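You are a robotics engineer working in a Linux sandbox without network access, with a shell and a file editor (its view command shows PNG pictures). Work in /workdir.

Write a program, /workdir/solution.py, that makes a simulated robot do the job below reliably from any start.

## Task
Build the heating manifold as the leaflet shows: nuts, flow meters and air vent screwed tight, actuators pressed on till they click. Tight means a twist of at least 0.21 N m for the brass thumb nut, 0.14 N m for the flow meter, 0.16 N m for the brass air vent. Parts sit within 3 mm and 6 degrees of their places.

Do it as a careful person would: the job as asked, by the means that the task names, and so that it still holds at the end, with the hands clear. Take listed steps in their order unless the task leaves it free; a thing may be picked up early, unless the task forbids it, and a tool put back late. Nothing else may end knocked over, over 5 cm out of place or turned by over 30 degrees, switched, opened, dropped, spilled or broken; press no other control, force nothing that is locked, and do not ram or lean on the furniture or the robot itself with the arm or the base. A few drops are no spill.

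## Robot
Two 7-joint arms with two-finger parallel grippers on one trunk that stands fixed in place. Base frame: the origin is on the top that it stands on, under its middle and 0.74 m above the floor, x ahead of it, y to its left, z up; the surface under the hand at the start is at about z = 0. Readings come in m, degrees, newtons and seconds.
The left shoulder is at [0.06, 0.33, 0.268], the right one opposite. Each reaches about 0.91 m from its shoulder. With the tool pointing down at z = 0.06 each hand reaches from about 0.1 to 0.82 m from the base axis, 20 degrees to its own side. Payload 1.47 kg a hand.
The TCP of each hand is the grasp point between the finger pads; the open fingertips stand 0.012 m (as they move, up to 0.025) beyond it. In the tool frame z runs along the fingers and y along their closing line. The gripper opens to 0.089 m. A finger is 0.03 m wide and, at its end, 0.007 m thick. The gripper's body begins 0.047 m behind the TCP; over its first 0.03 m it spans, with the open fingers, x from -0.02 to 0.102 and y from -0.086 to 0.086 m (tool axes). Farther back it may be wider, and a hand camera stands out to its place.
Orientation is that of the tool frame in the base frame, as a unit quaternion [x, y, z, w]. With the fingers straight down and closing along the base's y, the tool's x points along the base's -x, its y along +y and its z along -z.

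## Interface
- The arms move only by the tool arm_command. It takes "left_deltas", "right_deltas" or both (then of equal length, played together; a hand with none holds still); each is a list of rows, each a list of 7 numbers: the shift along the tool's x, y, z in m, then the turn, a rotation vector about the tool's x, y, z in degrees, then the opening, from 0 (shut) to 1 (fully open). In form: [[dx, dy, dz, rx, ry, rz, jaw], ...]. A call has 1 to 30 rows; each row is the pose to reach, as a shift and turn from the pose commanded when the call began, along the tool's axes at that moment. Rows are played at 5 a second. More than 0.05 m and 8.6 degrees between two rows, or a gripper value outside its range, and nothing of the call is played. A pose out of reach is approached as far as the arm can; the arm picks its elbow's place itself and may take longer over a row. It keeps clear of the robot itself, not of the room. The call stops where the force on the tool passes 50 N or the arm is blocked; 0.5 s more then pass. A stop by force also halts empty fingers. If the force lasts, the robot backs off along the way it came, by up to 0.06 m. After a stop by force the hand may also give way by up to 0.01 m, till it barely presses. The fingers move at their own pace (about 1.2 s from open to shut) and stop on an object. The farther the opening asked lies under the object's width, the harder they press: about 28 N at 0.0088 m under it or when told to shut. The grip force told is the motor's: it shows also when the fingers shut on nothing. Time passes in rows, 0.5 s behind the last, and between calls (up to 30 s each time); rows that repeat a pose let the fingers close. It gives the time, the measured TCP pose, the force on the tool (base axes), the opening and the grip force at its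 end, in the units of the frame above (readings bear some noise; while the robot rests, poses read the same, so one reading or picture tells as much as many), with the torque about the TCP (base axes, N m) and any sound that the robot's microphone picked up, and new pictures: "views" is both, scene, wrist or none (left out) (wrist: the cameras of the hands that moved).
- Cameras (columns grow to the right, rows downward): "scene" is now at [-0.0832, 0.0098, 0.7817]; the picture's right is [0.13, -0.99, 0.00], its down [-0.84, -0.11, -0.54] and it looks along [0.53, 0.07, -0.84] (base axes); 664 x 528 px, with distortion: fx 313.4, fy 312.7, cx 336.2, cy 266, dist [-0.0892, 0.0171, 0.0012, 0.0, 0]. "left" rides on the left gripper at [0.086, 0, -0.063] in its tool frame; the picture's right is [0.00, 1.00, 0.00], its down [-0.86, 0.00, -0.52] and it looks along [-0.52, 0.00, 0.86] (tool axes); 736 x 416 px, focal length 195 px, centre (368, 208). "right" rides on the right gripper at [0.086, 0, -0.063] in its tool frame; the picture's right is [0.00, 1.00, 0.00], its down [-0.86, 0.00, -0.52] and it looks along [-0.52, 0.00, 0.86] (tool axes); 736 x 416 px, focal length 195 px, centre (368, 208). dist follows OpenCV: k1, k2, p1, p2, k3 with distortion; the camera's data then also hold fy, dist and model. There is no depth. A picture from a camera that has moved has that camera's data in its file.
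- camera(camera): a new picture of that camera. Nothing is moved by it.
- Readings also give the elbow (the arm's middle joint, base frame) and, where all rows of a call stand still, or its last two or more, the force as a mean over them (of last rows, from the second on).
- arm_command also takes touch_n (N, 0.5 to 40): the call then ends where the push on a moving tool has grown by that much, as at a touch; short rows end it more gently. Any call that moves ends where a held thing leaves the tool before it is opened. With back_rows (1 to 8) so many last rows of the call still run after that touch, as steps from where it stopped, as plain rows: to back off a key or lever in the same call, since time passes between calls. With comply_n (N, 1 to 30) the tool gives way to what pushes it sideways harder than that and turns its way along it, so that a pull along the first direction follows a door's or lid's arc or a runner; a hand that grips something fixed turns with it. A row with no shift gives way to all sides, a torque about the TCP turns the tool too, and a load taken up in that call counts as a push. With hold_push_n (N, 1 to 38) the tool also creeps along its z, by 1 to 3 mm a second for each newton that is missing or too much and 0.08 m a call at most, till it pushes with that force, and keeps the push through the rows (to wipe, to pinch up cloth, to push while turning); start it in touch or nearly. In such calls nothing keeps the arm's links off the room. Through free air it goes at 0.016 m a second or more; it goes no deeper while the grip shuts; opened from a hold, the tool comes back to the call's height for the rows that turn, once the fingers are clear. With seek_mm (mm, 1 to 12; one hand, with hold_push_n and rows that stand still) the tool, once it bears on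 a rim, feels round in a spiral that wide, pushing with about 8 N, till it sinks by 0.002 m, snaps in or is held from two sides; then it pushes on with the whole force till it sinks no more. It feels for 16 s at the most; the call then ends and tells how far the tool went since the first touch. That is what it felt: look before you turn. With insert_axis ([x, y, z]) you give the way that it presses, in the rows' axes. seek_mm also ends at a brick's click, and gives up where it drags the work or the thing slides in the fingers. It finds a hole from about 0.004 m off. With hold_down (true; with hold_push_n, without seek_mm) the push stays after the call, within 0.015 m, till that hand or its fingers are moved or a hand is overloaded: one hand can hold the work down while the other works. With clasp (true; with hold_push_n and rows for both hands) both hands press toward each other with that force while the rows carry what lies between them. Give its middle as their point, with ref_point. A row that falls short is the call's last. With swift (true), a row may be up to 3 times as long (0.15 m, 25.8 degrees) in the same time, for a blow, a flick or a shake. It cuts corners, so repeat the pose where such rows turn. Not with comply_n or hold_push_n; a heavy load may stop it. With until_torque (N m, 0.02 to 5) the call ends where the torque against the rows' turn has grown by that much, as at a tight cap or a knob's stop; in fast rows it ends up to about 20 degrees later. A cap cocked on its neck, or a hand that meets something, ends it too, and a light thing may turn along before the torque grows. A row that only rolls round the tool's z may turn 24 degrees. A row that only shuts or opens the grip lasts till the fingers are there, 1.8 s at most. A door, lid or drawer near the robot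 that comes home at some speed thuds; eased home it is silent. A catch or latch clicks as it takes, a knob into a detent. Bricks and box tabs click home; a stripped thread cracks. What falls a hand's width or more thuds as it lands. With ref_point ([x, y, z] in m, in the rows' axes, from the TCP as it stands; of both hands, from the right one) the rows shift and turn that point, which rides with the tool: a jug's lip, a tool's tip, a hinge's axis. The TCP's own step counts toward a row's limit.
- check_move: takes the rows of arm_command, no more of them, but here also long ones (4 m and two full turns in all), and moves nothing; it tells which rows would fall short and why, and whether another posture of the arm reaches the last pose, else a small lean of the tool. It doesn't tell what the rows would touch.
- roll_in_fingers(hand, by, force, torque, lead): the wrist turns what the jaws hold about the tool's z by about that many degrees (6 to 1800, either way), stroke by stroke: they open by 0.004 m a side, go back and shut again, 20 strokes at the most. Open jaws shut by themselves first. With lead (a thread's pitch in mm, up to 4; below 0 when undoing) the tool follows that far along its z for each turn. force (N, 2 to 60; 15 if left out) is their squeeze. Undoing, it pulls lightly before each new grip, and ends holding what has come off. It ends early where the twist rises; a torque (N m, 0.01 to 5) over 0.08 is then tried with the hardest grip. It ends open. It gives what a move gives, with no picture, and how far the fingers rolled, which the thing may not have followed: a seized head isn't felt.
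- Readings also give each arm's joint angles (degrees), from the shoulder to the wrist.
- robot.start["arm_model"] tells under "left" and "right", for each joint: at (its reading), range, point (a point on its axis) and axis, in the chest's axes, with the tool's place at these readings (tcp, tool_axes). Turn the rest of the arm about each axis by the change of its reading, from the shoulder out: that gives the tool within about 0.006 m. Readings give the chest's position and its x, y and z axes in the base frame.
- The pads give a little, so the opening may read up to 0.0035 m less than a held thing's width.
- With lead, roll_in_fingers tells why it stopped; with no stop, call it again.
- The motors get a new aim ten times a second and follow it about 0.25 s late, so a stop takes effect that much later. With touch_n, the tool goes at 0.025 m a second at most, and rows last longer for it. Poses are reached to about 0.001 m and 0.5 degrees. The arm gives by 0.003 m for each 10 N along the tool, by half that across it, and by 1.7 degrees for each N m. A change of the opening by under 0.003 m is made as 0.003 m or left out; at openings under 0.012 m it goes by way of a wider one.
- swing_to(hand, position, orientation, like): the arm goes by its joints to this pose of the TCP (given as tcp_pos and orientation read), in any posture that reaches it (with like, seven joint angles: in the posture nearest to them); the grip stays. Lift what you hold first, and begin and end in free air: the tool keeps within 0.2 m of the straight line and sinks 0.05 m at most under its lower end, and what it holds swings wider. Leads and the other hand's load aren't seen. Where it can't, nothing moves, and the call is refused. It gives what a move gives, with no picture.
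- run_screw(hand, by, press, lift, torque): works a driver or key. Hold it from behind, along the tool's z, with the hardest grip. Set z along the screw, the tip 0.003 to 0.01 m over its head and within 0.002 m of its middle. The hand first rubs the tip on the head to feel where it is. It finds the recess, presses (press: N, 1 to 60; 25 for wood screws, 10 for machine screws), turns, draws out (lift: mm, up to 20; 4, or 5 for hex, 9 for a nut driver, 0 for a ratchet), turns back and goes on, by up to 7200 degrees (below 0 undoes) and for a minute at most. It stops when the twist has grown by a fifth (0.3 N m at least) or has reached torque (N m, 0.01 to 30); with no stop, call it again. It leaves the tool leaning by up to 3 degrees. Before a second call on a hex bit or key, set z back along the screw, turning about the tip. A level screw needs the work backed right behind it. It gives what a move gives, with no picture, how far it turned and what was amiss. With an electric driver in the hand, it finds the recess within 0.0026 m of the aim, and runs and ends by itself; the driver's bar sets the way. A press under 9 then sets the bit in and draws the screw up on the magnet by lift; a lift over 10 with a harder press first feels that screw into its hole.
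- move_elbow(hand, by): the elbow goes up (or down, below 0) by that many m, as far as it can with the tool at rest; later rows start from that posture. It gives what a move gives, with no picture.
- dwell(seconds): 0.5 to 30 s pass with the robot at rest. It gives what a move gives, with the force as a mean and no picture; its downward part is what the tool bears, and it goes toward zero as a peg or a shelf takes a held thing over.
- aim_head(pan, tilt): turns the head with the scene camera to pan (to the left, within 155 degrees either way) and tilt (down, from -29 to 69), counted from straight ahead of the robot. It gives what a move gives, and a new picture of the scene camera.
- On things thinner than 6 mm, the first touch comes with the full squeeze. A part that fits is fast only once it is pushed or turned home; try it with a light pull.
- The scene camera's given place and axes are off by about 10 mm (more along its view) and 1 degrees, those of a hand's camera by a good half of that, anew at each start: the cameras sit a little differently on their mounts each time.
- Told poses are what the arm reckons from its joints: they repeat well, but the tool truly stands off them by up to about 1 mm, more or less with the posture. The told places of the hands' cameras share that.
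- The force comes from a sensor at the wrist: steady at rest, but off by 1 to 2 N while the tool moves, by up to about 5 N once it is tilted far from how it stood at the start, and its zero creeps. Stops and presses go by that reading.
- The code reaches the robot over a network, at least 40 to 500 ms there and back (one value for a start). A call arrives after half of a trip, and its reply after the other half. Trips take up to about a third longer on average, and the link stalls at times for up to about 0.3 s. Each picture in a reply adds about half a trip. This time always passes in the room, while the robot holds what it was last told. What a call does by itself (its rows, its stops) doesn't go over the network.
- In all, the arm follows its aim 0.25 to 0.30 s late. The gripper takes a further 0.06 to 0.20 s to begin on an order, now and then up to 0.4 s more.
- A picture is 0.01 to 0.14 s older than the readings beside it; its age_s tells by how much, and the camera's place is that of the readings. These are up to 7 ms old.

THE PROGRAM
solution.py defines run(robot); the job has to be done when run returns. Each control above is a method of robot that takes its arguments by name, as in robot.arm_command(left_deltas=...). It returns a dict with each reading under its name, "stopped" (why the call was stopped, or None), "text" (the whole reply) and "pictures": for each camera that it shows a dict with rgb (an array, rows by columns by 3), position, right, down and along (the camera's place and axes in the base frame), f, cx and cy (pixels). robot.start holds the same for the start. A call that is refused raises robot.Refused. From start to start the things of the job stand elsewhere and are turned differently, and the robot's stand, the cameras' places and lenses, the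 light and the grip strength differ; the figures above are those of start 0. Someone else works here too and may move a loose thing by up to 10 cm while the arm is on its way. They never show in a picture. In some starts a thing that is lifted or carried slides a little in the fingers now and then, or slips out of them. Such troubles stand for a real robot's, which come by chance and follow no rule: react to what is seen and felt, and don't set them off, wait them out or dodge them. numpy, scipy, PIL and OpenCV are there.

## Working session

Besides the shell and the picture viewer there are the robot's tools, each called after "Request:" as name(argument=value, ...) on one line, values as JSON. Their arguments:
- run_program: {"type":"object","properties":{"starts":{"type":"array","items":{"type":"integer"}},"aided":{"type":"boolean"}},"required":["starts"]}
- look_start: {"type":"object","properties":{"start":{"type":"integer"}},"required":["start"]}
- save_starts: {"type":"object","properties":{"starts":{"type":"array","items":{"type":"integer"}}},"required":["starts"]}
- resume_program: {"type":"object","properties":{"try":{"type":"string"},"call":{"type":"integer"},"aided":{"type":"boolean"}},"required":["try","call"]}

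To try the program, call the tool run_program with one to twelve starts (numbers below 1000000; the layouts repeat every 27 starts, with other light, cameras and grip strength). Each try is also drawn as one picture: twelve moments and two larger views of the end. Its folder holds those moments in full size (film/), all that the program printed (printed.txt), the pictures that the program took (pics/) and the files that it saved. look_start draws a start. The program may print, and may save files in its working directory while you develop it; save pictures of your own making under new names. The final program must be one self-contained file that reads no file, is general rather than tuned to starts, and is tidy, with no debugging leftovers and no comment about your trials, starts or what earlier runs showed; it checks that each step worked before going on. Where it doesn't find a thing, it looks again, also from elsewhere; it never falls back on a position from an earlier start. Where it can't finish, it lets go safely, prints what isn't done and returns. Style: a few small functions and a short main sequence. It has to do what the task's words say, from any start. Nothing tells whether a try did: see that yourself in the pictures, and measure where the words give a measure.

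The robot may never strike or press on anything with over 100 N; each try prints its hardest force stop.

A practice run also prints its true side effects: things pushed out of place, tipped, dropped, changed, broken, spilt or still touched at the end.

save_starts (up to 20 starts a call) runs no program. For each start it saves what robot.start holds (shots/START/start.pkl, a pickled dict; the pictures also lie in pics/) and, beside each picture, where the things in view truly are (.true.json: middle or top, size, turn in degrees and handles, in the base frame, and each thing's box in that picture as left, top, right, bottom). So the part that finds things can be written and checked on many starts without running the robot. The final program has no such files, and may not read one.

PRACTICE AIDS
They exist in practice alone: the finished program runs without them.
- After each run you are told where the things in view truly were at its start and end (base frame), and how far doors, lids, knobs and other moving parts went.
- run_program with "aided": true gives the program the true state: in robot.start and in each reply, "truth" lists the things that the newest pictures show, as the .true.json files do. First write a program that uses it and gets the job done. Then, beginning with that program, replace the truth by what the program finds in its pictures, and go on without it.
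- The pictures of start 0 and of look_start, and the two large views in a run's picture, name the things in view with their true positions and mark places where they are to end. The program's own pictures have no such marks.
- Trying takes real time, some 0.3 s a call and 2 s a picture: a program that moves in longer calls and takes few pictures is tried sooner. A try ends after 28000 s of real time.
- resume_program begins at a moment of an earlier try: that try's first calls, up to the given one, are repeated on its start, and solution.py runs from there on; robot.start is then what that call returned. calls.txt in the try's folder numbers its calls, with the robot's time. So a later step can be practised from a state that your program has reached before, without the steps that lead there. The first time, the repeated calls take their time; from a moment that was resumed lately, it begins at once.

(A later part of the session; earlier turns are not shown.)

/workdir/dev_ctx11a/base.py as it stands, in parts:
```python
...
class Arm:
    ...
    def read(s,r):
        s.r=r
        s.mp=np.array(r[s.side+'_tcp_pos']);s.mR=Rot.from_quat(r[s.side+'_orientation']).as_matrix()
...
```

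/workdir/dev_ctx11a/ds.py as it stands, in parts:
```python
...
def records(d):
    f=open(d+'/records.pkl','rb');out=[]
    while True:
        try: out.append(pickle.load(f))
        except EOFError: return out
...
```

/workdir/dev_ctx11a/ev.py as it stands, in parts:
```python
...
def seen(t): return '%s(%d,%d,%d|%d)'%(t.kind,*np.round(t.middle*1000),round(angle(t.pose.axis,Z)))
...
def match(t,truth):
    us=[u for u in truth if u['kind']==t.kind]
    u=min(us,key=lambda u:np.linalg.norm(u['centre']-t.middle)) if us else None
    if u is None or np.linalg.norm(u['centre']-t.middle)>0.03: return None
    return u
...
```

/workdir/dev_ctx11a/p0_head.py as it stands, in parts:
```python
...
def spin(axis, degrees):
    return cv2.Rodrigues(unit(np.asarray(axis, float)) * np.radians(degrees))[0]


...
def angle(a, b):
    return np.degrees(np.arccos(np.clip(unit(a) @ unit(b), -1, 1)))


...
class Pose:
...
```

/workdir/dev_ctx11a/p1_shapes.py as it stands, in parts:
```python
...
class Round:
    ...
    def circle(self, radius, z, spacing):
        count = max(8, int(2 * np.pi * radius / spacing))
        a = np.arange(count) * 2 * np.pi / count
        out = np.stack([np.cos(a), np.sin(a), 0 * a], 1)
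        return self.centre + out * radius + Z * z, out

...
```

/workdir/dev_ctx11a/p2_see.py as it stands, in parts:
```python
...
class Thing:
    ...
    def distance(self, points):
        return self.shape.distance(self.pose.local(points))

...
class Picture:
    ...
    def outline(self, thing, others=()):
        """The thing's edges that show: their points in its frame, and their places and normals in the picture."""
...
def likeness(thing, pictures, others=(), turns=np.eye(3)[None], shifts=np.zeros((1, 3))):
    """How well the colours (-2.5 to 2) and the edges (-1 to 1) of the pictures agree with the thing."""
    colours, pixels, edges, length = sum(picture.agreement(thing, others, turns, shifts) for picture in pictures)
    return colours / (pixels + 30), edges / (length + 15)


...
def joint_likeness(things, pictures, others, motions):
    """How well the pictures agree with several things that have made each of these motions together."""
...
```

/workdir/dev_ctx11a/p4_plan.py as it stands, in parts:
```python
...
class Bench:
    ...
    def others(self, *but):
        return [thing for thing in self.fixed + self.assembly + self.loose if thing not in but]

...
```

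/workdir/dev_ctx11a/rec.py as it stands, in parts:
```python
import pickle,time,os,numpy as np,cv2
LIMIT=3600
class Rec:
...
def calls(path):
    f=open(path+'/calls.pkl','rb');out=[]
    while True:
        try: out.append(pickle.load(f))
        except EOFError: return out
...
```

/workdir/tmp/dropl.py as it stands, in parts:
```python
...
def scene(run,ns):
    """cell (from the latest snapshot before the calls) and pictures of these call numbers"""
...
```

```bash
cd /workdir; sed -i 's/^LIMIT=3600/LIMIT=7500/' dev/rec.py; ls runs | tail -15; cut -c1-230 runs/029_start243/notes.txt | sed -n 1,75p
```

```text
028_start239
028_start240
028_start242
029_start243
029_start244
029_start245
029_start246
029_start247
029_start248
029_start250
029_start253
029_start257
029_start260
029_start273
029_start300
[13 36s] left base [408.0,49.0,15.0] 0.387 miss 0.347 [-0.8,-2.8,9.1]
[24 77s] right base [407.6,49.4,15.0] -0.122 miss 0.304 [4.3,3.0,-1.7]
[58 162s] found red bar(484,440,46|0){0.8,0.6,0.7|0} blue bar(286,373,47|0){0.3,-0.2,0.2|0} actuator(333,-209,29|90){1.2,0.7,0.5|0} strap(199,255,11|7){0.4,1.3,1.4|-3} actuator(572,-212,29|90) strap(244,-56,13|3){1.4,0.6,1.3|0} re
[58 162s] === step 0
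[63 201s] take red bar(485,440,46|0){0.1,1.3,0.9|0} left tilt 0 cost 21 fits 1 spare 16
[69 215s] hold red bar(486,439,114|0){0.2,0.1,0.5|0} [1.65,0.29] 32
[73 224s] hold red bar(453,49,98|0){-0.9,1.3,1.1|1} [1.59,0.3] 32
[73 224s] track [0.66,-0.43] 0.12 base [408.4,48.7] [0.28,0.4]
[75 230s] poke [0.0,0.0] -0.514 [0.5,0.26] [0.2,-0.7,-3.7]
[84 251s] track [-0.1,-0.55] -0.00579 base [408.3,48.1] [0.16,0.54]
[84 251s] inspect red bar(454,48,61|0){-0.3,0.6,-0.0|0} [-0.07,0.96,0.5] [0.37,-0.03,0.07] [1.54,0.47]
[84 251s] === step 1
[90 264s] take blue bar(287,373,46|0){-0.7,-0.1,0.6|0} left tilt 0 cost 48 fits 1 spare 16
[95 278s] TROUBLE the blue bar slipped
[103 288s] === step 1
[109 331s] take blue bar(289,374,46|0){-0.9,-0.5,0.7|0} left tilt 0 cost 49 fits 1 spare 16
[115 344s] hold blue bar(289,373,114|0){-0.4,-0.4,0.6|0} [1.68,0.33] 32
[119 354s] hold blue bar(363,47,98|0){-0.7,1.2,0.9|0} [1.8,0.31] 32
[119 354s] track [0.88,1.16] 1.01 base [409.2,50.1] [0.7,0.21]
[121 359s] poke [0.0,0.0] 11.1 [-0.35,-0.51] [0.4,-0.2,-5.5]
[123 362s] poke [1.5,0.0] 12 [1.75,0.19] [-0.1,0.0,-5.5]
[125 366s] poke [-1.5,0.0] 8.55 [-0.95,0.49] [1.6,0.4,-3.8]
[127 369s] poke [0.0,1.5] 9.65 [-0.15,0.79] [2.0,0.9,-4.9]
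[129 372s] poke [-0.0,-1.5] 9.75 [-0.35,-1.61] [1.9,0.4,-5.4]
[132 375s] hold blue bar(364,49,98|0){-0.1,2.3,-0.9|5} [1.43,0.11] 32 SLID [0.0,0.0,6.0] 12 0.488
[132 375s] track [-0.31,-0.15] -0.0279 base [408.9,49.9] [0.57,0.18]
[132 375s] TROUBLE arm_command was refused: row 2 steps farther than a row can; nothing moved
[140 395s] laid down blue bar(402,429,47|0)
[140 395s] === step 1
[144 403s] take blue bar(403,435,47|0){-0.6,1.8,0.1|0} left tilt 0 cost 0 fits 1 spare 16
[150 418s] hold blue bar(402,434,114|0){-0.3,1.9,0.8|0} [1.72,0.32] 32
[154 425s] hold blue bar(365,48,98|0){-0.9,2.5,0.2|0} [1.75,0.3] 32
[154 425s] track [-0.05,-0.37] -0.024 base [408.9,49.5] [0.37,0.24]
[156 430s] poke [0.0,0.0] 11.6 [0.83,-0.68] [0.2,-0.3,-5.6]
[158 433s] poke [1.5,0.0] 9.66 [0.43,0.82] [-0.5,0.1,-4.8]
[160 437s] poke [-1.5,0.0] 8.06 [-0.77,0.32] [1.8,0.8,-5.5]
[162 440s] poke [0.0,1.5] 8.26 [-0.17,1.02] [2.5,0.0,-5.1]
[164 443s] poke [-0.0,-1.5] 9.26 [0.0,-2.2] [2.4,0.0,-5.1]
[167 446s] hold blue bar(364,48,98|0){-0.1,3.0,-0.2|5} [1.56,0.1] 32
[167 446s] track [-0.53,-0.25] -0.0341 base [408.3,49.2] [0.54,0.14]
[169 452s] poke [0.0,0.0] 0.156 [-0.34,0.07] [0.7,0.4,-4.5]
[175 466s] track [-0.15,0.02] -0.794 base [408.2,48.6] [0.57,0.36]
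[175 466s] inspect blue bar(364,48,60|0){-0.7,1.6,0.8|0} [-0.07,0.53,-0.3] [-0.05,-0.12,0.43] [1.68,0.49]
[179 472s] track [-0.03,1.09] -0.0546 base [408.1,49.8] [0.1,0.41]
[179 472s] inspect red bar(453,49,60|0){-0.4,0.3,1.2|0} [1.28,0.23,-0.7] [-0.19,0.12,-0.01] [1.51,0.5]
[183 479s] track [-0.2,0.21] 0.0112 base [407.9,50.0] [0.31,0.42]
[183 479s] inspect blue bar(363,49,60|1){-0.0,0.5,0.9|-1} [0.24,0.11,-0.44] [-0.6,0.15,0.23] [1.69,0.48]
[183 479s] === step 2
[190 498s] take strap(244,-56,13|4){0.7,0.8,0.9|-1} right tilt 4 cost 14 fits 1 spare 16
[196 510s] hold strap(242,-57,81|4){0.2,0.2,0.8|-1} [1.86,0.58] 20
[198 515s] INJECT strap [408.2,139.1,166.5]
[200 518s] TROUBLE the strap slipped
[218 557s] track [-0.35,-0.57] -0.284 base [407.6,49.4] [1.1,0.58] [1.39,0.44] [1.56,0.43]
[218 557s] around strap(199,255,11|7){0.4,1.3,1.4|-3} strap(407,137,78|0){0.9,0.9,1.6|0} {}
[218 557s] === step 2
[224 606s] take strap(407,137,79|0){1.1,1.3,1.2|0} left tilt 0 cost 0 fits 1 spare 16
[230 619s] hold strap(407,136,146|0){0.1,1.1,1.0|0} [1.84,0.52] 20
[233 622s] hold strap(408,137,124|0){-0.3,1.1,1.1|0} [1.84,0.55] 20
[233 622s] track [1.37,0.45] 0.265 base [409.4,49.9] [1.0,0.52] [1.51,0.4] [1.41,0.37]
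[235 627s] poke [0.0,0.0] 25.8 [-0.08,-0.57] [-0.9,0.0,0.0]
[237 630s] poke [1.5,0.0] 26.6 [2.5,0.7] [-0.1,-0.3,0.1]
[239 636s] poke [-1.5,0.0] -1.23 [-0.58,-0.67] [-0.5,0.2,1.1]
[245 643s] track [-0.45,0.75] 0.139 base [409.1,50.6] [0.92,0.47] [1.51,0.45] [1.45,0.41]
[245 643s] inspect strap(410,137,81|0){-0.7,-0.2,-0.6|0} [1.25,-1.44,0.58] [0.23,-0.02,-0.28] [1.97,0.56]
[247 652s] lips -0.158
[248 654s] === step 3
[253 662s] take strap(199,256,11|6){-0.5,0.3,1.3|-2} left tilt 12 cost 87 fits 1 spare 9
[259 675s] hold strap(206,249,77|6){-1.0,1.8,2.0|0} [1.78,0.42] 20
[261 680s] INJECT strap [428.8,10.3,179.9]
[263 683s] TROUBLE the strap slipped
[281 722s] track [-0.35,-1.31] 0.149 base [408.8,49.3] [1.0,0.43] [1.28,0.41] [1.42,0.36]
[281 722s] around strap(381,20,82|8){-0.3,1.7,1.1|-3} {}
[281 722s] === step 3
[287 766s] take strap(381,21,83|7){0.4,0.6,0.1|-2} right tilt 7 cost 35 fits 1 spare 16
[293 780s] hold strap(376,21,151|7){0.3,0.1,-0.4|-1} [1.84,0.58] 20
```

```bash
cd /workdir; cat dev/ev.py; cat tmp/dropl.py; python3 - <<'E'
import sys;sys.path.insert(0,'/workdir/dev')
from rec import calls
cs=calls('/workdir/runs/029_start243');k=-1
for n,kw,r in cs:
    k+='refused' not in r
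    if k in(84,119,132,154,167,175):
        for t in r['truth']:
            if 'bar' in t['name'] or 'base' in t['name'] or 'plate' in t['name']: print(k,{a:b for a,b in t.items() if a!='box'})
E
```

```text
"""offline evaluation helpers; exec'd on top of the built source"""
import sys,time,pickle,os;sys.path.insert(0,'/workdir/dev')
import build,ds,view
exec(build.source())
def seen(t): return '%s(%d,%d,%d|%d)'%(t.kind,*np.round(t.middle*1000),round(angle(t.pose.axis,Z)))
def record(*a): pass
def checkpoint(*a): pass
def setup(k,recal=False):
    d=ds.get(k);f='/workdir/tmp/cal_%d.pkl'%k
    if recal or not os.path.exists(f):
        out={}
        for side,a in(('left',0),('right',4)):
            m,b,miss=calibrate([Picture(p,FULL_OPEN,Pose()) for p in d['pics'][a:a+4]]);out[side]=(m.p,m.R,b.p,b.R,miss)
        pickle.dump(out,open(f,'wb'))
    c=pickle.load(open(f,'rb'));d['cal']=c
    d['pic']=lambda i:Picture(d['pics'][i],FULL_OPEN,Pose(*c[d['pics'][i]['side']][:2]))
    b0,b1=Pose(*c['left'][2:4]),Pose(*c['right'][2:4]);d['bench']=Bench(b0.nudged(b0.step_to(b1)/2))
    d['nsurvey']=20 if k!=5 else 20
    if d['looks']:
        d['nsurvey']=min(20,len(d['pics']))
    return d
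def fake_cell(bench):
    c=Cell.__new__(Cell);c.bench=bench;c.arms=[];c.astray=set();return c
def match(t,truth):
    us=[u for u in truth if u['kind']==t.kind]
    u=min(us,key=lambda u:np.linalg.norm(u['centre']-t.middle)) if us else None
    if u is None or np.linalg.norm(u['centre']-t.middle)>0.03: return None
    return u
def errors(t,u):
    e=(t.middle-u['centre'])*1000;dt=angle(t.pose.axis,Z)-u['tilt'];dy=0
    if t.kind not in ROUND:
        dy=(np.degrees(np.arctan2(t.pose.R[1,0],t.pose.R[0,0]))-u['yaw']+180)%360-180
        if t.kind=='strap': dy=dy%180-90
    return e,dt,dy
def save_things(f,ts): pickle.dump([(t.kind,t.pose.p,t.pose.R) for t in ts],open(f,'wb'))
def load_things(f): return [Thing(k,Pose(p,R)) for k,p,R in pickle.load(open(f,'rb'))]
def pmap(fn,items):
    import multiprocessing as mp
    cv2.setNumThreads(1)
    with mp.get_context('fork').Pool(2) as pool:
        for r in pool.imap(fn,items): yield r
def layout(k):
    """start readings and the bench with the loose parts as the survey found them"""
    c=pickle.load(open('/workdir/tmp/cal_%d.pkl'%k,'rb'));b0,b1=Pose(*c['left'][2:4]),Pose(*c['right'][2:4]);b=Bench(b0.nudged(b0.step_to(b1)/2))
    b.loose=load_things('/workdir/tmp/found_%d.pkl'%k);st=pickle.load(open('/workdir/shots/%d/start.pkl'%k,'rb'));st.pop('pictures')
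    return st,b
class Still:
    Refused=KeyError
    def __init__(s,start): s.start=start
    def dwell(s,**k): return dict(s.start,stopped=None)
def draw_map(b,centre,half=0.15,extra=(),f='/workdir/tmp/a.png',S=3000):
    im=np.full((int(2*half*S),)*2+(3,),235,np.uint8)
    col=dict(steel=(150,150,150),brass=(40,160,200),red=(0,0,220),blue=(220,60,0),black=(20,20,20),white=(255,255,255),grey=(120,120,120),clear=(90,140,140),wood=(90,150,190),plate=(170,160,150))
    g=np.stack(np.meshgrid(np.arange(im.shape[0]),np.arange(im.shape[1]),indexing='ij'),-1)
    P=np.concatenate([centre[:2]+half-g/S,g[...,:1]*0],-1);im[b.ground(P)>.005]=(170,200,170)
    pts=[(p,col[l]) for t in [*b.others(),*extra] for p,l in zip(t.pose(t.shape.points),t.shape.looks) if p[2]<.12]
    for p,c in sorted(pts,key=lambda x:x[0][2]):
        v,u=((centre[:2]+half-p[:2])*S).astype(int);cv2.circle(im,(int(u),int(v)),5,c,-1)
    cv2.imwrite(f,im);return im
import harness,rec,glob,types
KINDS={v:k for k,v in harness.NAMES.items()}
def records(run,labels):
    """yields (record, cell, pictures newest last, truth) for the records of a run"""
    path='/workdir/runs/'+run;cs=rec.calls(path);f=open(path+'/records.pkl','rb')
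    while True:
        try: r=pickle.load(f)
        except EOFError: return
        if r['label'] not in labels: continue
        c=Cell.__new__(Cell);c.arms=[types.SimpleNamespace(side=s) for s in('left','right')];harness.load(globals(),c,r)
        idx=[i for i in range(max(1,r['index']-6),r['index']+1) if cs[i][0]=='camera'][-(1 if r['label']=='hold' else 2):];pics=[];truth=[]
        for i in idx:
            d=rec.picture(path,cs[i][2]);a=c.arms[d['side']=='right']
            w=next(x[2][d['side']+'_grip_width'] for x in cs[i::-1] if d['side']+'_grip_width' in x[2])
            pics.append(Picture(d,w,a.mount));truth+=[dict(t,kind=KINDS.get(t['name'],t['name'])) for t in cs[i][2].get('truth',[])]
        k,p,R=r['thing'];yield r,c,Thing(k,Pose(p,R)),pics,truth
RUNS=lambda pat:[os.path.basename(p) for p in sorted(glob.glob('/workdir/runs/'+pat))]
exec(open('/workdir/dev/ev.py').read())
def scene(run,ns):
    """cell (from the latest snapshot before the calls) and pictures of these call numbers"""
    path='/workdir/runs/'+run;cs=rec.calls(path);ok=[c for c in cs if 'refused' not in c[2]]
    snaps=[];f=open(path+'/records.pkl','rb')
    while True:
        try: snaps.append(pickle.load(f))
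        except EOFError: break
    snaps+=[pickle.load(open(p,'rb')) for p in glob.glob(path+'/state_*.pkl')]
    r=min((s for s in snaps if s['n']>=ns[-1]),key=lambda s:s['n'])
    c=Cell.__new__(Cell);c.arms=[types.SimpleNamespace(side=s) for s in('left','right')];harness.load(globals(),c,r)
    pics=[];truth=[]
    for n in ns:
        d=rec.picture(path,ok[n][2]);a=c.arms[d['side']=='right']
        w=next(x[2][d['side']+'_grip_width'] for x in ok[n::-1] if d['side']+'_grip_width' in x[2])
        pics.append(Picture(d,w,a.mount));truth+=[dict(t,kind=KINDS.get(t['name'],t['name'])) for t in ok[n][2].get('truth',[])]
    return c,pics,truth
84 {'name': 'red flow bar', 'centre': [0.454, 0.049, 0.061], 'size': [0.31, 0.032, 0.075], 'yaw': -90.0, 'tilt': 0, 'foot_top_z': [0.023, 0.098]}
84 {'name': 'blue return bar', 'centre': [0.286, 0.373, 0.047], 'size': [0.31, 0.032, 0.075], 'yaw': 90.0, 'tilt': 0, 'foot_top_z': [0.009, 0.084]}
119 {'name': 'red flow bar', 'centre': [0.454, 0.049, 0.061], 'size': [0.31, 0.032, 0.075], 'yaw': -90.0, 'tilt': 0, 'foot_top_z': [0.023, 0.098]}
119 {'name': 'blue return bar', 'centre': [0.362, 0.048, 0.099], 'size': [0.31, 0.032, 0.075], 'yaw': -90.0, 'tilt': 0, 'foot_top_z': [0.06, 0.137]}
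132 {'name': 'red flow bar', 'centre': [0.454, 0.049, 0.061], 'size': [0.31, 0.032, 0.075], 'yaw': -90.0, 'tilt': 0, 'foot_top_z': [0.023, 0.098]}
132 {'name': 'blue return bar', 'centre': [0.364, 0.051, 0.097], 'size': [0.31, 0.032, 0.075], 'yaw': -89.0, 'tilt': 5, 'foot_top_z': [0.046, 0.149]}Traceback (most recent call last):
  File "<stdin>", line 7, in <module>
KeyError: 'truth'
```

```bash
cd /workdir; python3 - <<'E'
import glob,re,collections
rows=[]
for f in sorted(glob.glob('runs/02[45789]_*/notes.txt')):
    L=open(f).read().split('\n');kind=None;seq=[]
    for l in L+['[0 0s] inspect']:
        m=re.match(r'\[(\d+) \d+s\] (\w+) ?(.*)',l)
        if not m: continue
        if m[2]=='hold': kind=m[3].split('(')[0]
        if m[2]=='track': tr=m[3].split()[1]
        if m[2]=='poke' and kind and 'bar' in kind:
            if not seq: t0=tr;n0=m[1]
            seq.append(float(m[3].split()[1]))
        if m[2] in('inspect','TROUBLE') and seq: rows.append((f[5:17],n0,kind,t0,seq));seq=[]
print(len(rows),collections.Counter((r[2],len(r[4])) for r in rows))
for r in rows:
    if len(r[4])>1: print(r)
import numpy as np
for k in('red bar','blue bar'): print(k,np.round(np.percentile([float(r[3]) for r in rows if r[2]==k],[0,5,25,50,75,95,100]),2))
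E
```

```text
135 Counter({('red bar', 1): 65, ('blue bar', 1): 60, ('red bar', 3): 3, ('blue bar', 6): 2, ('red bar', 11): 2, ('blue bar', 5): 2, ('blue bar', 11): 1})
('024_start142', '96', 'red bar', '0.0619', [15.2, 16.9, 0.407])
('024_start144', '94', 'red bar', '-0.4', [6.34, 7.84, 5.74])
('025_start167', '129', 'red bar', '-0.161', [13.9, 17.5, 0.731])
('027_start192', '369', 'blue bar', '-0.141', [11.7, 11.9, 10.7, 11.5, 10.9, 5.65])
('027_start215', '118', 'red bar', '0.0055', [14.3, 14.5, 15.3, 14.7, 15.1, 13.1, 14.3, 14.8, 15.0, 13.6, 15.3])
('029_start243', '121', 'blue bar', '1.01', [11.1, 12.0, 8.55, 9.65, 9.75])
('029_start243', '156', 'blue bar', '-0.024', [11.6, 9.66, 8.06, 8.26, 9.26, 0.156])
('029_start245', '132', 'blue bar', '-1.77', [8.95, 10.1, 8.75, 9.65, 10.1])
('029_start245', '167', 'blue bar', '-0.901', [8.55, 9.65, 8.35, 9.75, 9.25, 9.05, 9.75, 8.45, 8.75, 9.25, 8.85])
('029_start260', '195', 'red bar', '1.03', [16.4, 16.9, 16.8, 16.4, 16.7, 16.8, 16.9, 17.0, 16.6, 16.7, 16.8])
red bar [-1.59 -0.26 -0.09  0.02  0.09  0.45  1.17]
blue bar [-1.77 -0.48 -0.17 -0.05  0.01  0.32  1.01]
```

```bash
cd /workdir; cat dev/view.py; grep -n "track\|poke\|hold blue" runs/029_start245/notes.txt | cut -c1-150 | sed -n 5,16p; cat > tmp/t1.py <<'E'
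exec(open('/workdir/tmp/dropl.py').read())
ims=[]
for run,n in(('029_start243',119),('029_start245',130)):
    c,pics,truth=scene(run,[n]);p=pics[0];b=c.bench
    im=cv2.resize(p.rgb[...,::-1].copy(),None,fx=2,fy=2)
    a=c.arms[0] if c.arms[0].held else c.arms[1]
    held=a.held.at(p.tool@a.held.pose)
    things=[t for t in b.assembly if t.kind=='base']
    for t in things:
        pts,uv,nn=p.outline(t,[held,*b.others(t)])
        for q in uv: cv2.circle(im,(int(2*q[0]+.5),int(2*q[1]+.5)),2,(0,255,255),-1)
    print([ (t.kind,round(t.distance(held.middle*[1,1,0]+[0,0,.061])*1000)) for t in b.assembly])
    ims.append(im)
cv2.imwrite('tmp/a.png',np.vstack(ims))
E
OMP_NUM_THREADS=1 python3 tmp/t1.py
```

```text
import cv2,numpy as np
def crop(p,things,centre,half,scale,others=(),draw=True):
    """zoomed crop of Picture p around world point with outlines of things"""
    c=p.project(np.asarray(centre));M=np.array([[scale,0,(half-c[0])*scale],[0,scale,(half-c[1])*scale]])
    im=cv2.warpAffine(p.rgb[:,:,::-1],M,(int(2*half*scale),)*2,flags=cv2.INTER_CUBIC)
    if draw:
        for t in things:
            _,uv,n=p.outline(t,[o for o in others if o is not t])
            for q in uv@M[:,:2].T+M[:,2]: cv2.circle(im,(int(q[0]*16),int(q[1]*16)),14,(255,0,255),-1,cv2.LINE_AA,4)
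    return im
def whole(p,things,scale=1,rows=300,label=True):
    im=cv2.resize(p.rgb[:rows,:,::-1],None,fx=scale,fy=scale,interpolation=cv2.INTER_CUBIC)
    for t in things:
        _,uv,n=p.outline(t,[o for o in things if o is not t])
        for q in (uv+.5)*scale-.5: cv2.circle(im,(int(q[0]*16),int(q[1]*16)),10,(255,0,255),-1,cv2.LINE_AA,4)
        if len(uv) and label: cv2.putText(im,t.kind[:7],tuple(int(v) for v in uv.min(0)*scale),0,0.4,(0,255,255),1)
    return im
def tile(ims,n):
    ims=list(ims)
    while len(ims)%n: ims.append(ims[0]*0)
    return np.vstack([np.hstack(ims[i:i+n]) for i in range(0,len(ims),n)])
18:[106 269s] poke [0.0,0.0] 1.23 [0.54,0.35] [0.3,0.1,-5.3]
19:[112 277s] track [0.89,0.83] 0.128 base [408.1,-49.4] [0.56,0.54]
23:[126 306s] hold blue bar(234,181,114|0){-1.7,0.1,0.8|3} [1.6,0.24] 32
24:[130 312s] hold blue bar(363,-49,98|0){0.1,-1.8,-0.2|3} [1.61,0.23] 32
25:[130 312s] track [0.86,0.1] -1.77 base [408.9,-50.7] [-0.02,0.18]
26:[132 316s] poke [0.0,0.0] 8.95 [-0.77,0.33] [0.2,0.0,-5.1]
27:[134 319s] poke [1.5,0.0] 10.1 [2.1,-0.4] [-0.6,0.6,-4.8]
28:[136 322s] poke [-1.5,0.0] 8.75 [-0.77,-0.57] [2.3,0.8,-5.1]
29:[138 325s] poke [0.0,1.5] 9.65 [-0.17,1.63] [2.6,0.9,-5.0]
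30:[140 328s] poke [-0.0,-1.5] 10.1 [0.53,-0.77] [2.8,-0.1,-5.0]
31:[143 332s] hold blue bar(363,-50,98|0){-0.1,-2.2,-0.5|5} [1.1,0.16] 32 SLID [0.0,0.0,6.0] 12 0.779
32:[143 332s] track [-0.03,-0.58] 0.969 base [408.9,-50.5] [-0.04,0.21]
[('base', 46), ('red bar', 75)]
[('base', 46), ('red bar', 74)]
```

View /workdir/tmp/a.png

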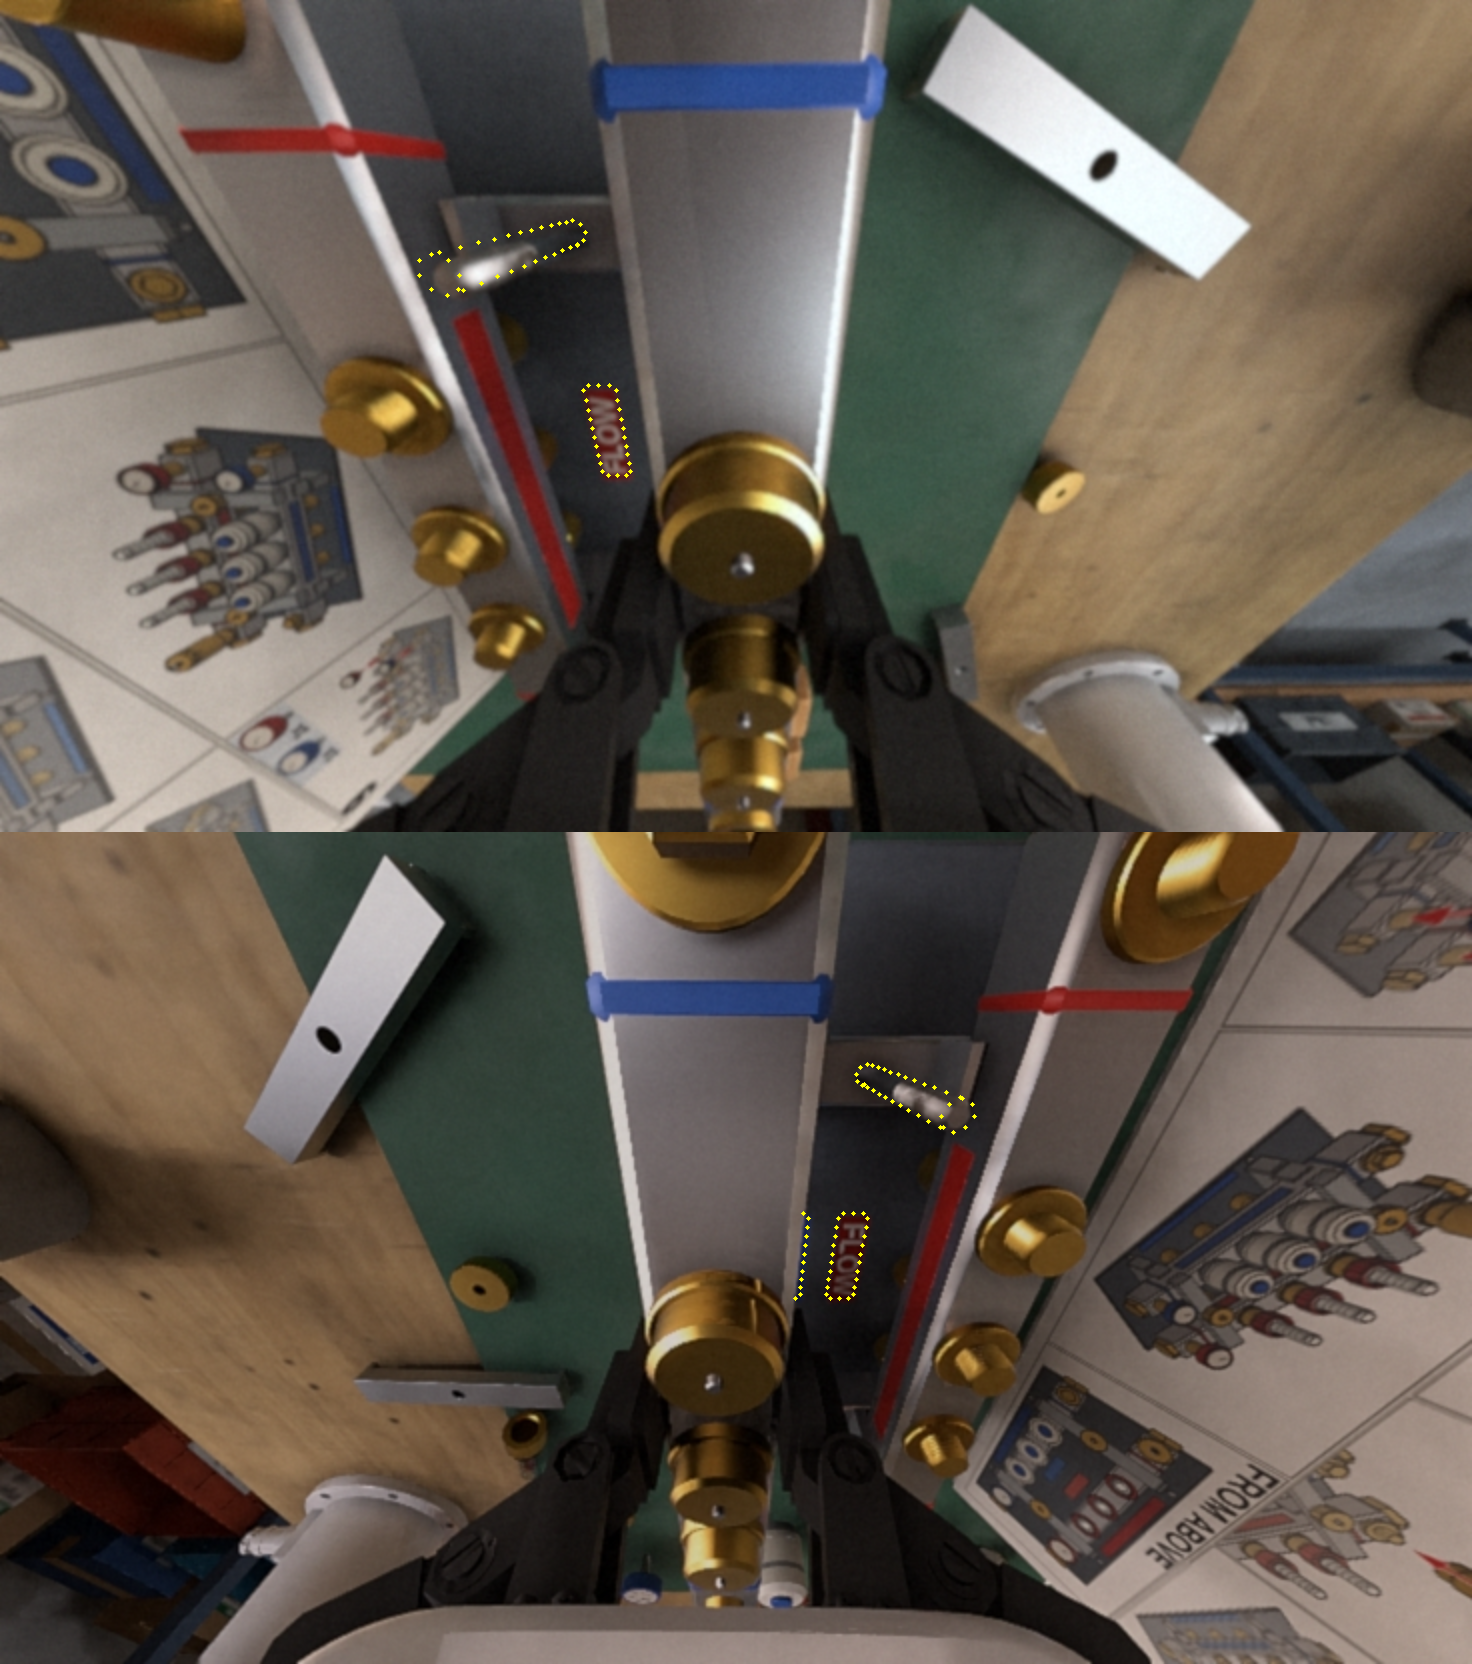

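```bash
cd /workdir; cat > tmp/t2.py <<'E'
exec(open('/workdir/tmp/dropl.py').read())
for run in('029_start243','029_start245','029_start246'):
  for r,c,t,pics,truth in records(run,('hold',)):
    if 'bar' not in t.kind: continue
    u=match(t,truth)
    if not u or abs(u['tilt']-angle(t.pose.axis,Z))<3: continue
    p=pics[0]
    slips=[(Z*by*MM,turn) for by in range(0,10,3) for turn in range(-15,16,3)]
    sc=joint_likeness([t],[p],[],[p.tool@Pose(s,spin(Y,tn))@p.tool.inv() for s,tn in slips])
    print(run,r['n'],seen(t),u['tilt'],np.round((u['centre']-t.middle)*1000,1));print(np.round(sc.reshape(4,-1),2))
    for k in np.argsort(-sc)[:4]:
        s,tn=slips[k];g=t.at(p.tool@Pose(s,spin(Y,tn))@p.tool.inv()@t.pose)
        f=fit(g,[p],[],(0.003,0.0005,0.003,0.005,0.05,0.005),axes=p.tool.R)
        print('  ',s[2]*1000,tn,'->',seen(f),np.round((u['centre']-f.middle)*1000,1),np.round(np.ravel(likeness(f,[p]))@[1,2],2))
E
OMP_NUM_THREADS=1 python3 tmp/t2.py
```

```text
029_start243 132 blue bar(364,49,98|0) 5 [-0.1  2.3 -0.9]
[[0.95 1.08 1.26 1.76 1.82 1.66 1.78 1.91 1.65 1.81 1.6 ]
 [0.76 0.8  1.19 1.38 1.81 1.89 1.75 1.87 2.07 1.87 1.81]
 [0.73 0.72 1.06 1.23 1.63 1.87 1.83 1.84 1.92 2.15 1.93]
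 [0.65 0.65 0.94 1.09 1.61 1.6  1.76 1.79 1.92 1.99 2.13]]
   6.0 12 -> blue bar(364,45,89|13) [-0.3  5.9  7.8] 2.3
   9.000000000000002 15 -> blue bar(364,44,86|15) [-0.3  6.5 11.1] 2.37
   3.0 9 -> blue bar(364,47,93|9) [-0.4  4.3  4.1] 2.37
   9.000000000000002 12 -> blue bar(364,45,86|13) [ 0.   6.1 11. ] 2.1
029_start243 167 blue bar(364,48,98|0) 5 [-0.1  3.  -0.2]
[[1.18 1.25 1.39 1.56 1.63 1.77 2.05 2.01 1.9  1.46 1.33]
 [1.19 1.19 1.25 1.63 1.62 1.78 1.79 1.97 1.95 1.71 1.45]
 [1.19 1.2  1.26 1.38 1.59 1.64 1.79 1.8  1.99 1.92 1.44]
 [1.08 1.27 1.25 1.3  1.54 1.65 1.57 1.7  1.71 1.9  1.91]]
   0.0 3 -> blue bar(364,48,98|3) [-0.2  2.9  0.3] 2.12
   0.0 6 -> blue bar(364,47,98|5) [-0.2  3.9  0.3] 2.21
   6.0 9 -> blue bar(364,46,93|9) [-0.3  5.3  5.3] 2.16
   3.0 6 -> blue bar(364,46,96|6) [-0.5  5.4  2. ] 2.05
029_start245 143 blue bar(363,-50,98|0) 5 [-0.1 -2.2 -0.5]
[[1.17 1.14 1.39 1.47 1.59 1.42 1.55 1.78 2.19 1.97 1.92]
 [1.15 1.15 1.38 1.49 1.66 1.53 1.48 1.71 2.11 2.19 1.88]
 [1.05 1.1  1.19 1.43 1.54 1.5  1.54 1.63 1.89 2.2  2.  ]
 [0.9  1.04 1.23 1.37 1.46 1.5  1.45 1.55 1.62 2.04 2.09]]
   6.0 12 -> blue bar(363,-46,89|12) [-0.2 -5.8  8.4] 2.21
   3.0 12 -> blue bar(363,-46,91|12) [-0.3 -5.7  5.5] 2.37
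   0.0 9 -> blue bar(363,-47,95|9) [-0.3 -5.1  1.7] 2.0
   3.0 9 -> blue bar(363,-48,93|9) [-0.4 -4.3  3.9] 2.32
029_start245 178 blue bar(364,-49,98|0) 5 [-0.2 -1.6  0.1]
[[1.38 1.37 1.5  1.73 1.77 2.02 2.18 2.11 1.85 1.5  1.24]
 [1.29 1.39 1.4  1.64 1.87 1.98 2.04 2.09 1.94 1.48 1.54]
 [1.32 1.35 1.49 1.67 1.77 1.79 1.76 1.98 2.   2.22 1.66]
 [1.26 1.49 1.51 1.57 1.63 1.76 1.68 1.76 2.   2.03 1.87]]
   6.0 12 -> blue bar(364,-46,93|11) [-0.2 -4.6  5. ] 1.84
   0.0 3 -> blue bar(365,-49,98|4) [-0.5 -2.2 -0.2] 2.3
   0.0 6 -> blue bar(364,-48,99|5) [-0.2 -3.2 -0.8] 2.54
   3.0 6 -> blue bar(364,-48,95|6) [-0.2 -2.6  2.7] 2.26
029_start246 169 blue bar(313,50,99|0) 5 [ 0.4  1.3 -4.6]
[[ 0.96  0.81  0.82  0.7   1.09  1.42  1.56  1.51  0.72  0.39 -0.25]
 [ 0.84  0.73  0.7   0.69  1.04  1.42  1.67  1.77  1.16  0.21  0.  ]
 [ 0.86  0.8   0.78  0.53  0.93  1.23  1.56  1.7   1.44  0.6   0.57]
 [ 0.92  0.75  0.72  0.8   1.03  1.05  1.53  1.58  1.61  1.02  0.47]]
   3.0 6 -> blue bar(313,49,91|6) [0.4 2.  3.4] 2.07
   6.0 6 -> blue bar(313,49,88|6) [0.2 1.7 6.2] 1.47
   3.0 3 -> blue bar(313,50,94|3) [0.3 1.1 0.3] 1.68
   9.000000000000002 9 -> blue bar(313,49,83|9) [ 0.3  1.9 11. ] 1.62
```

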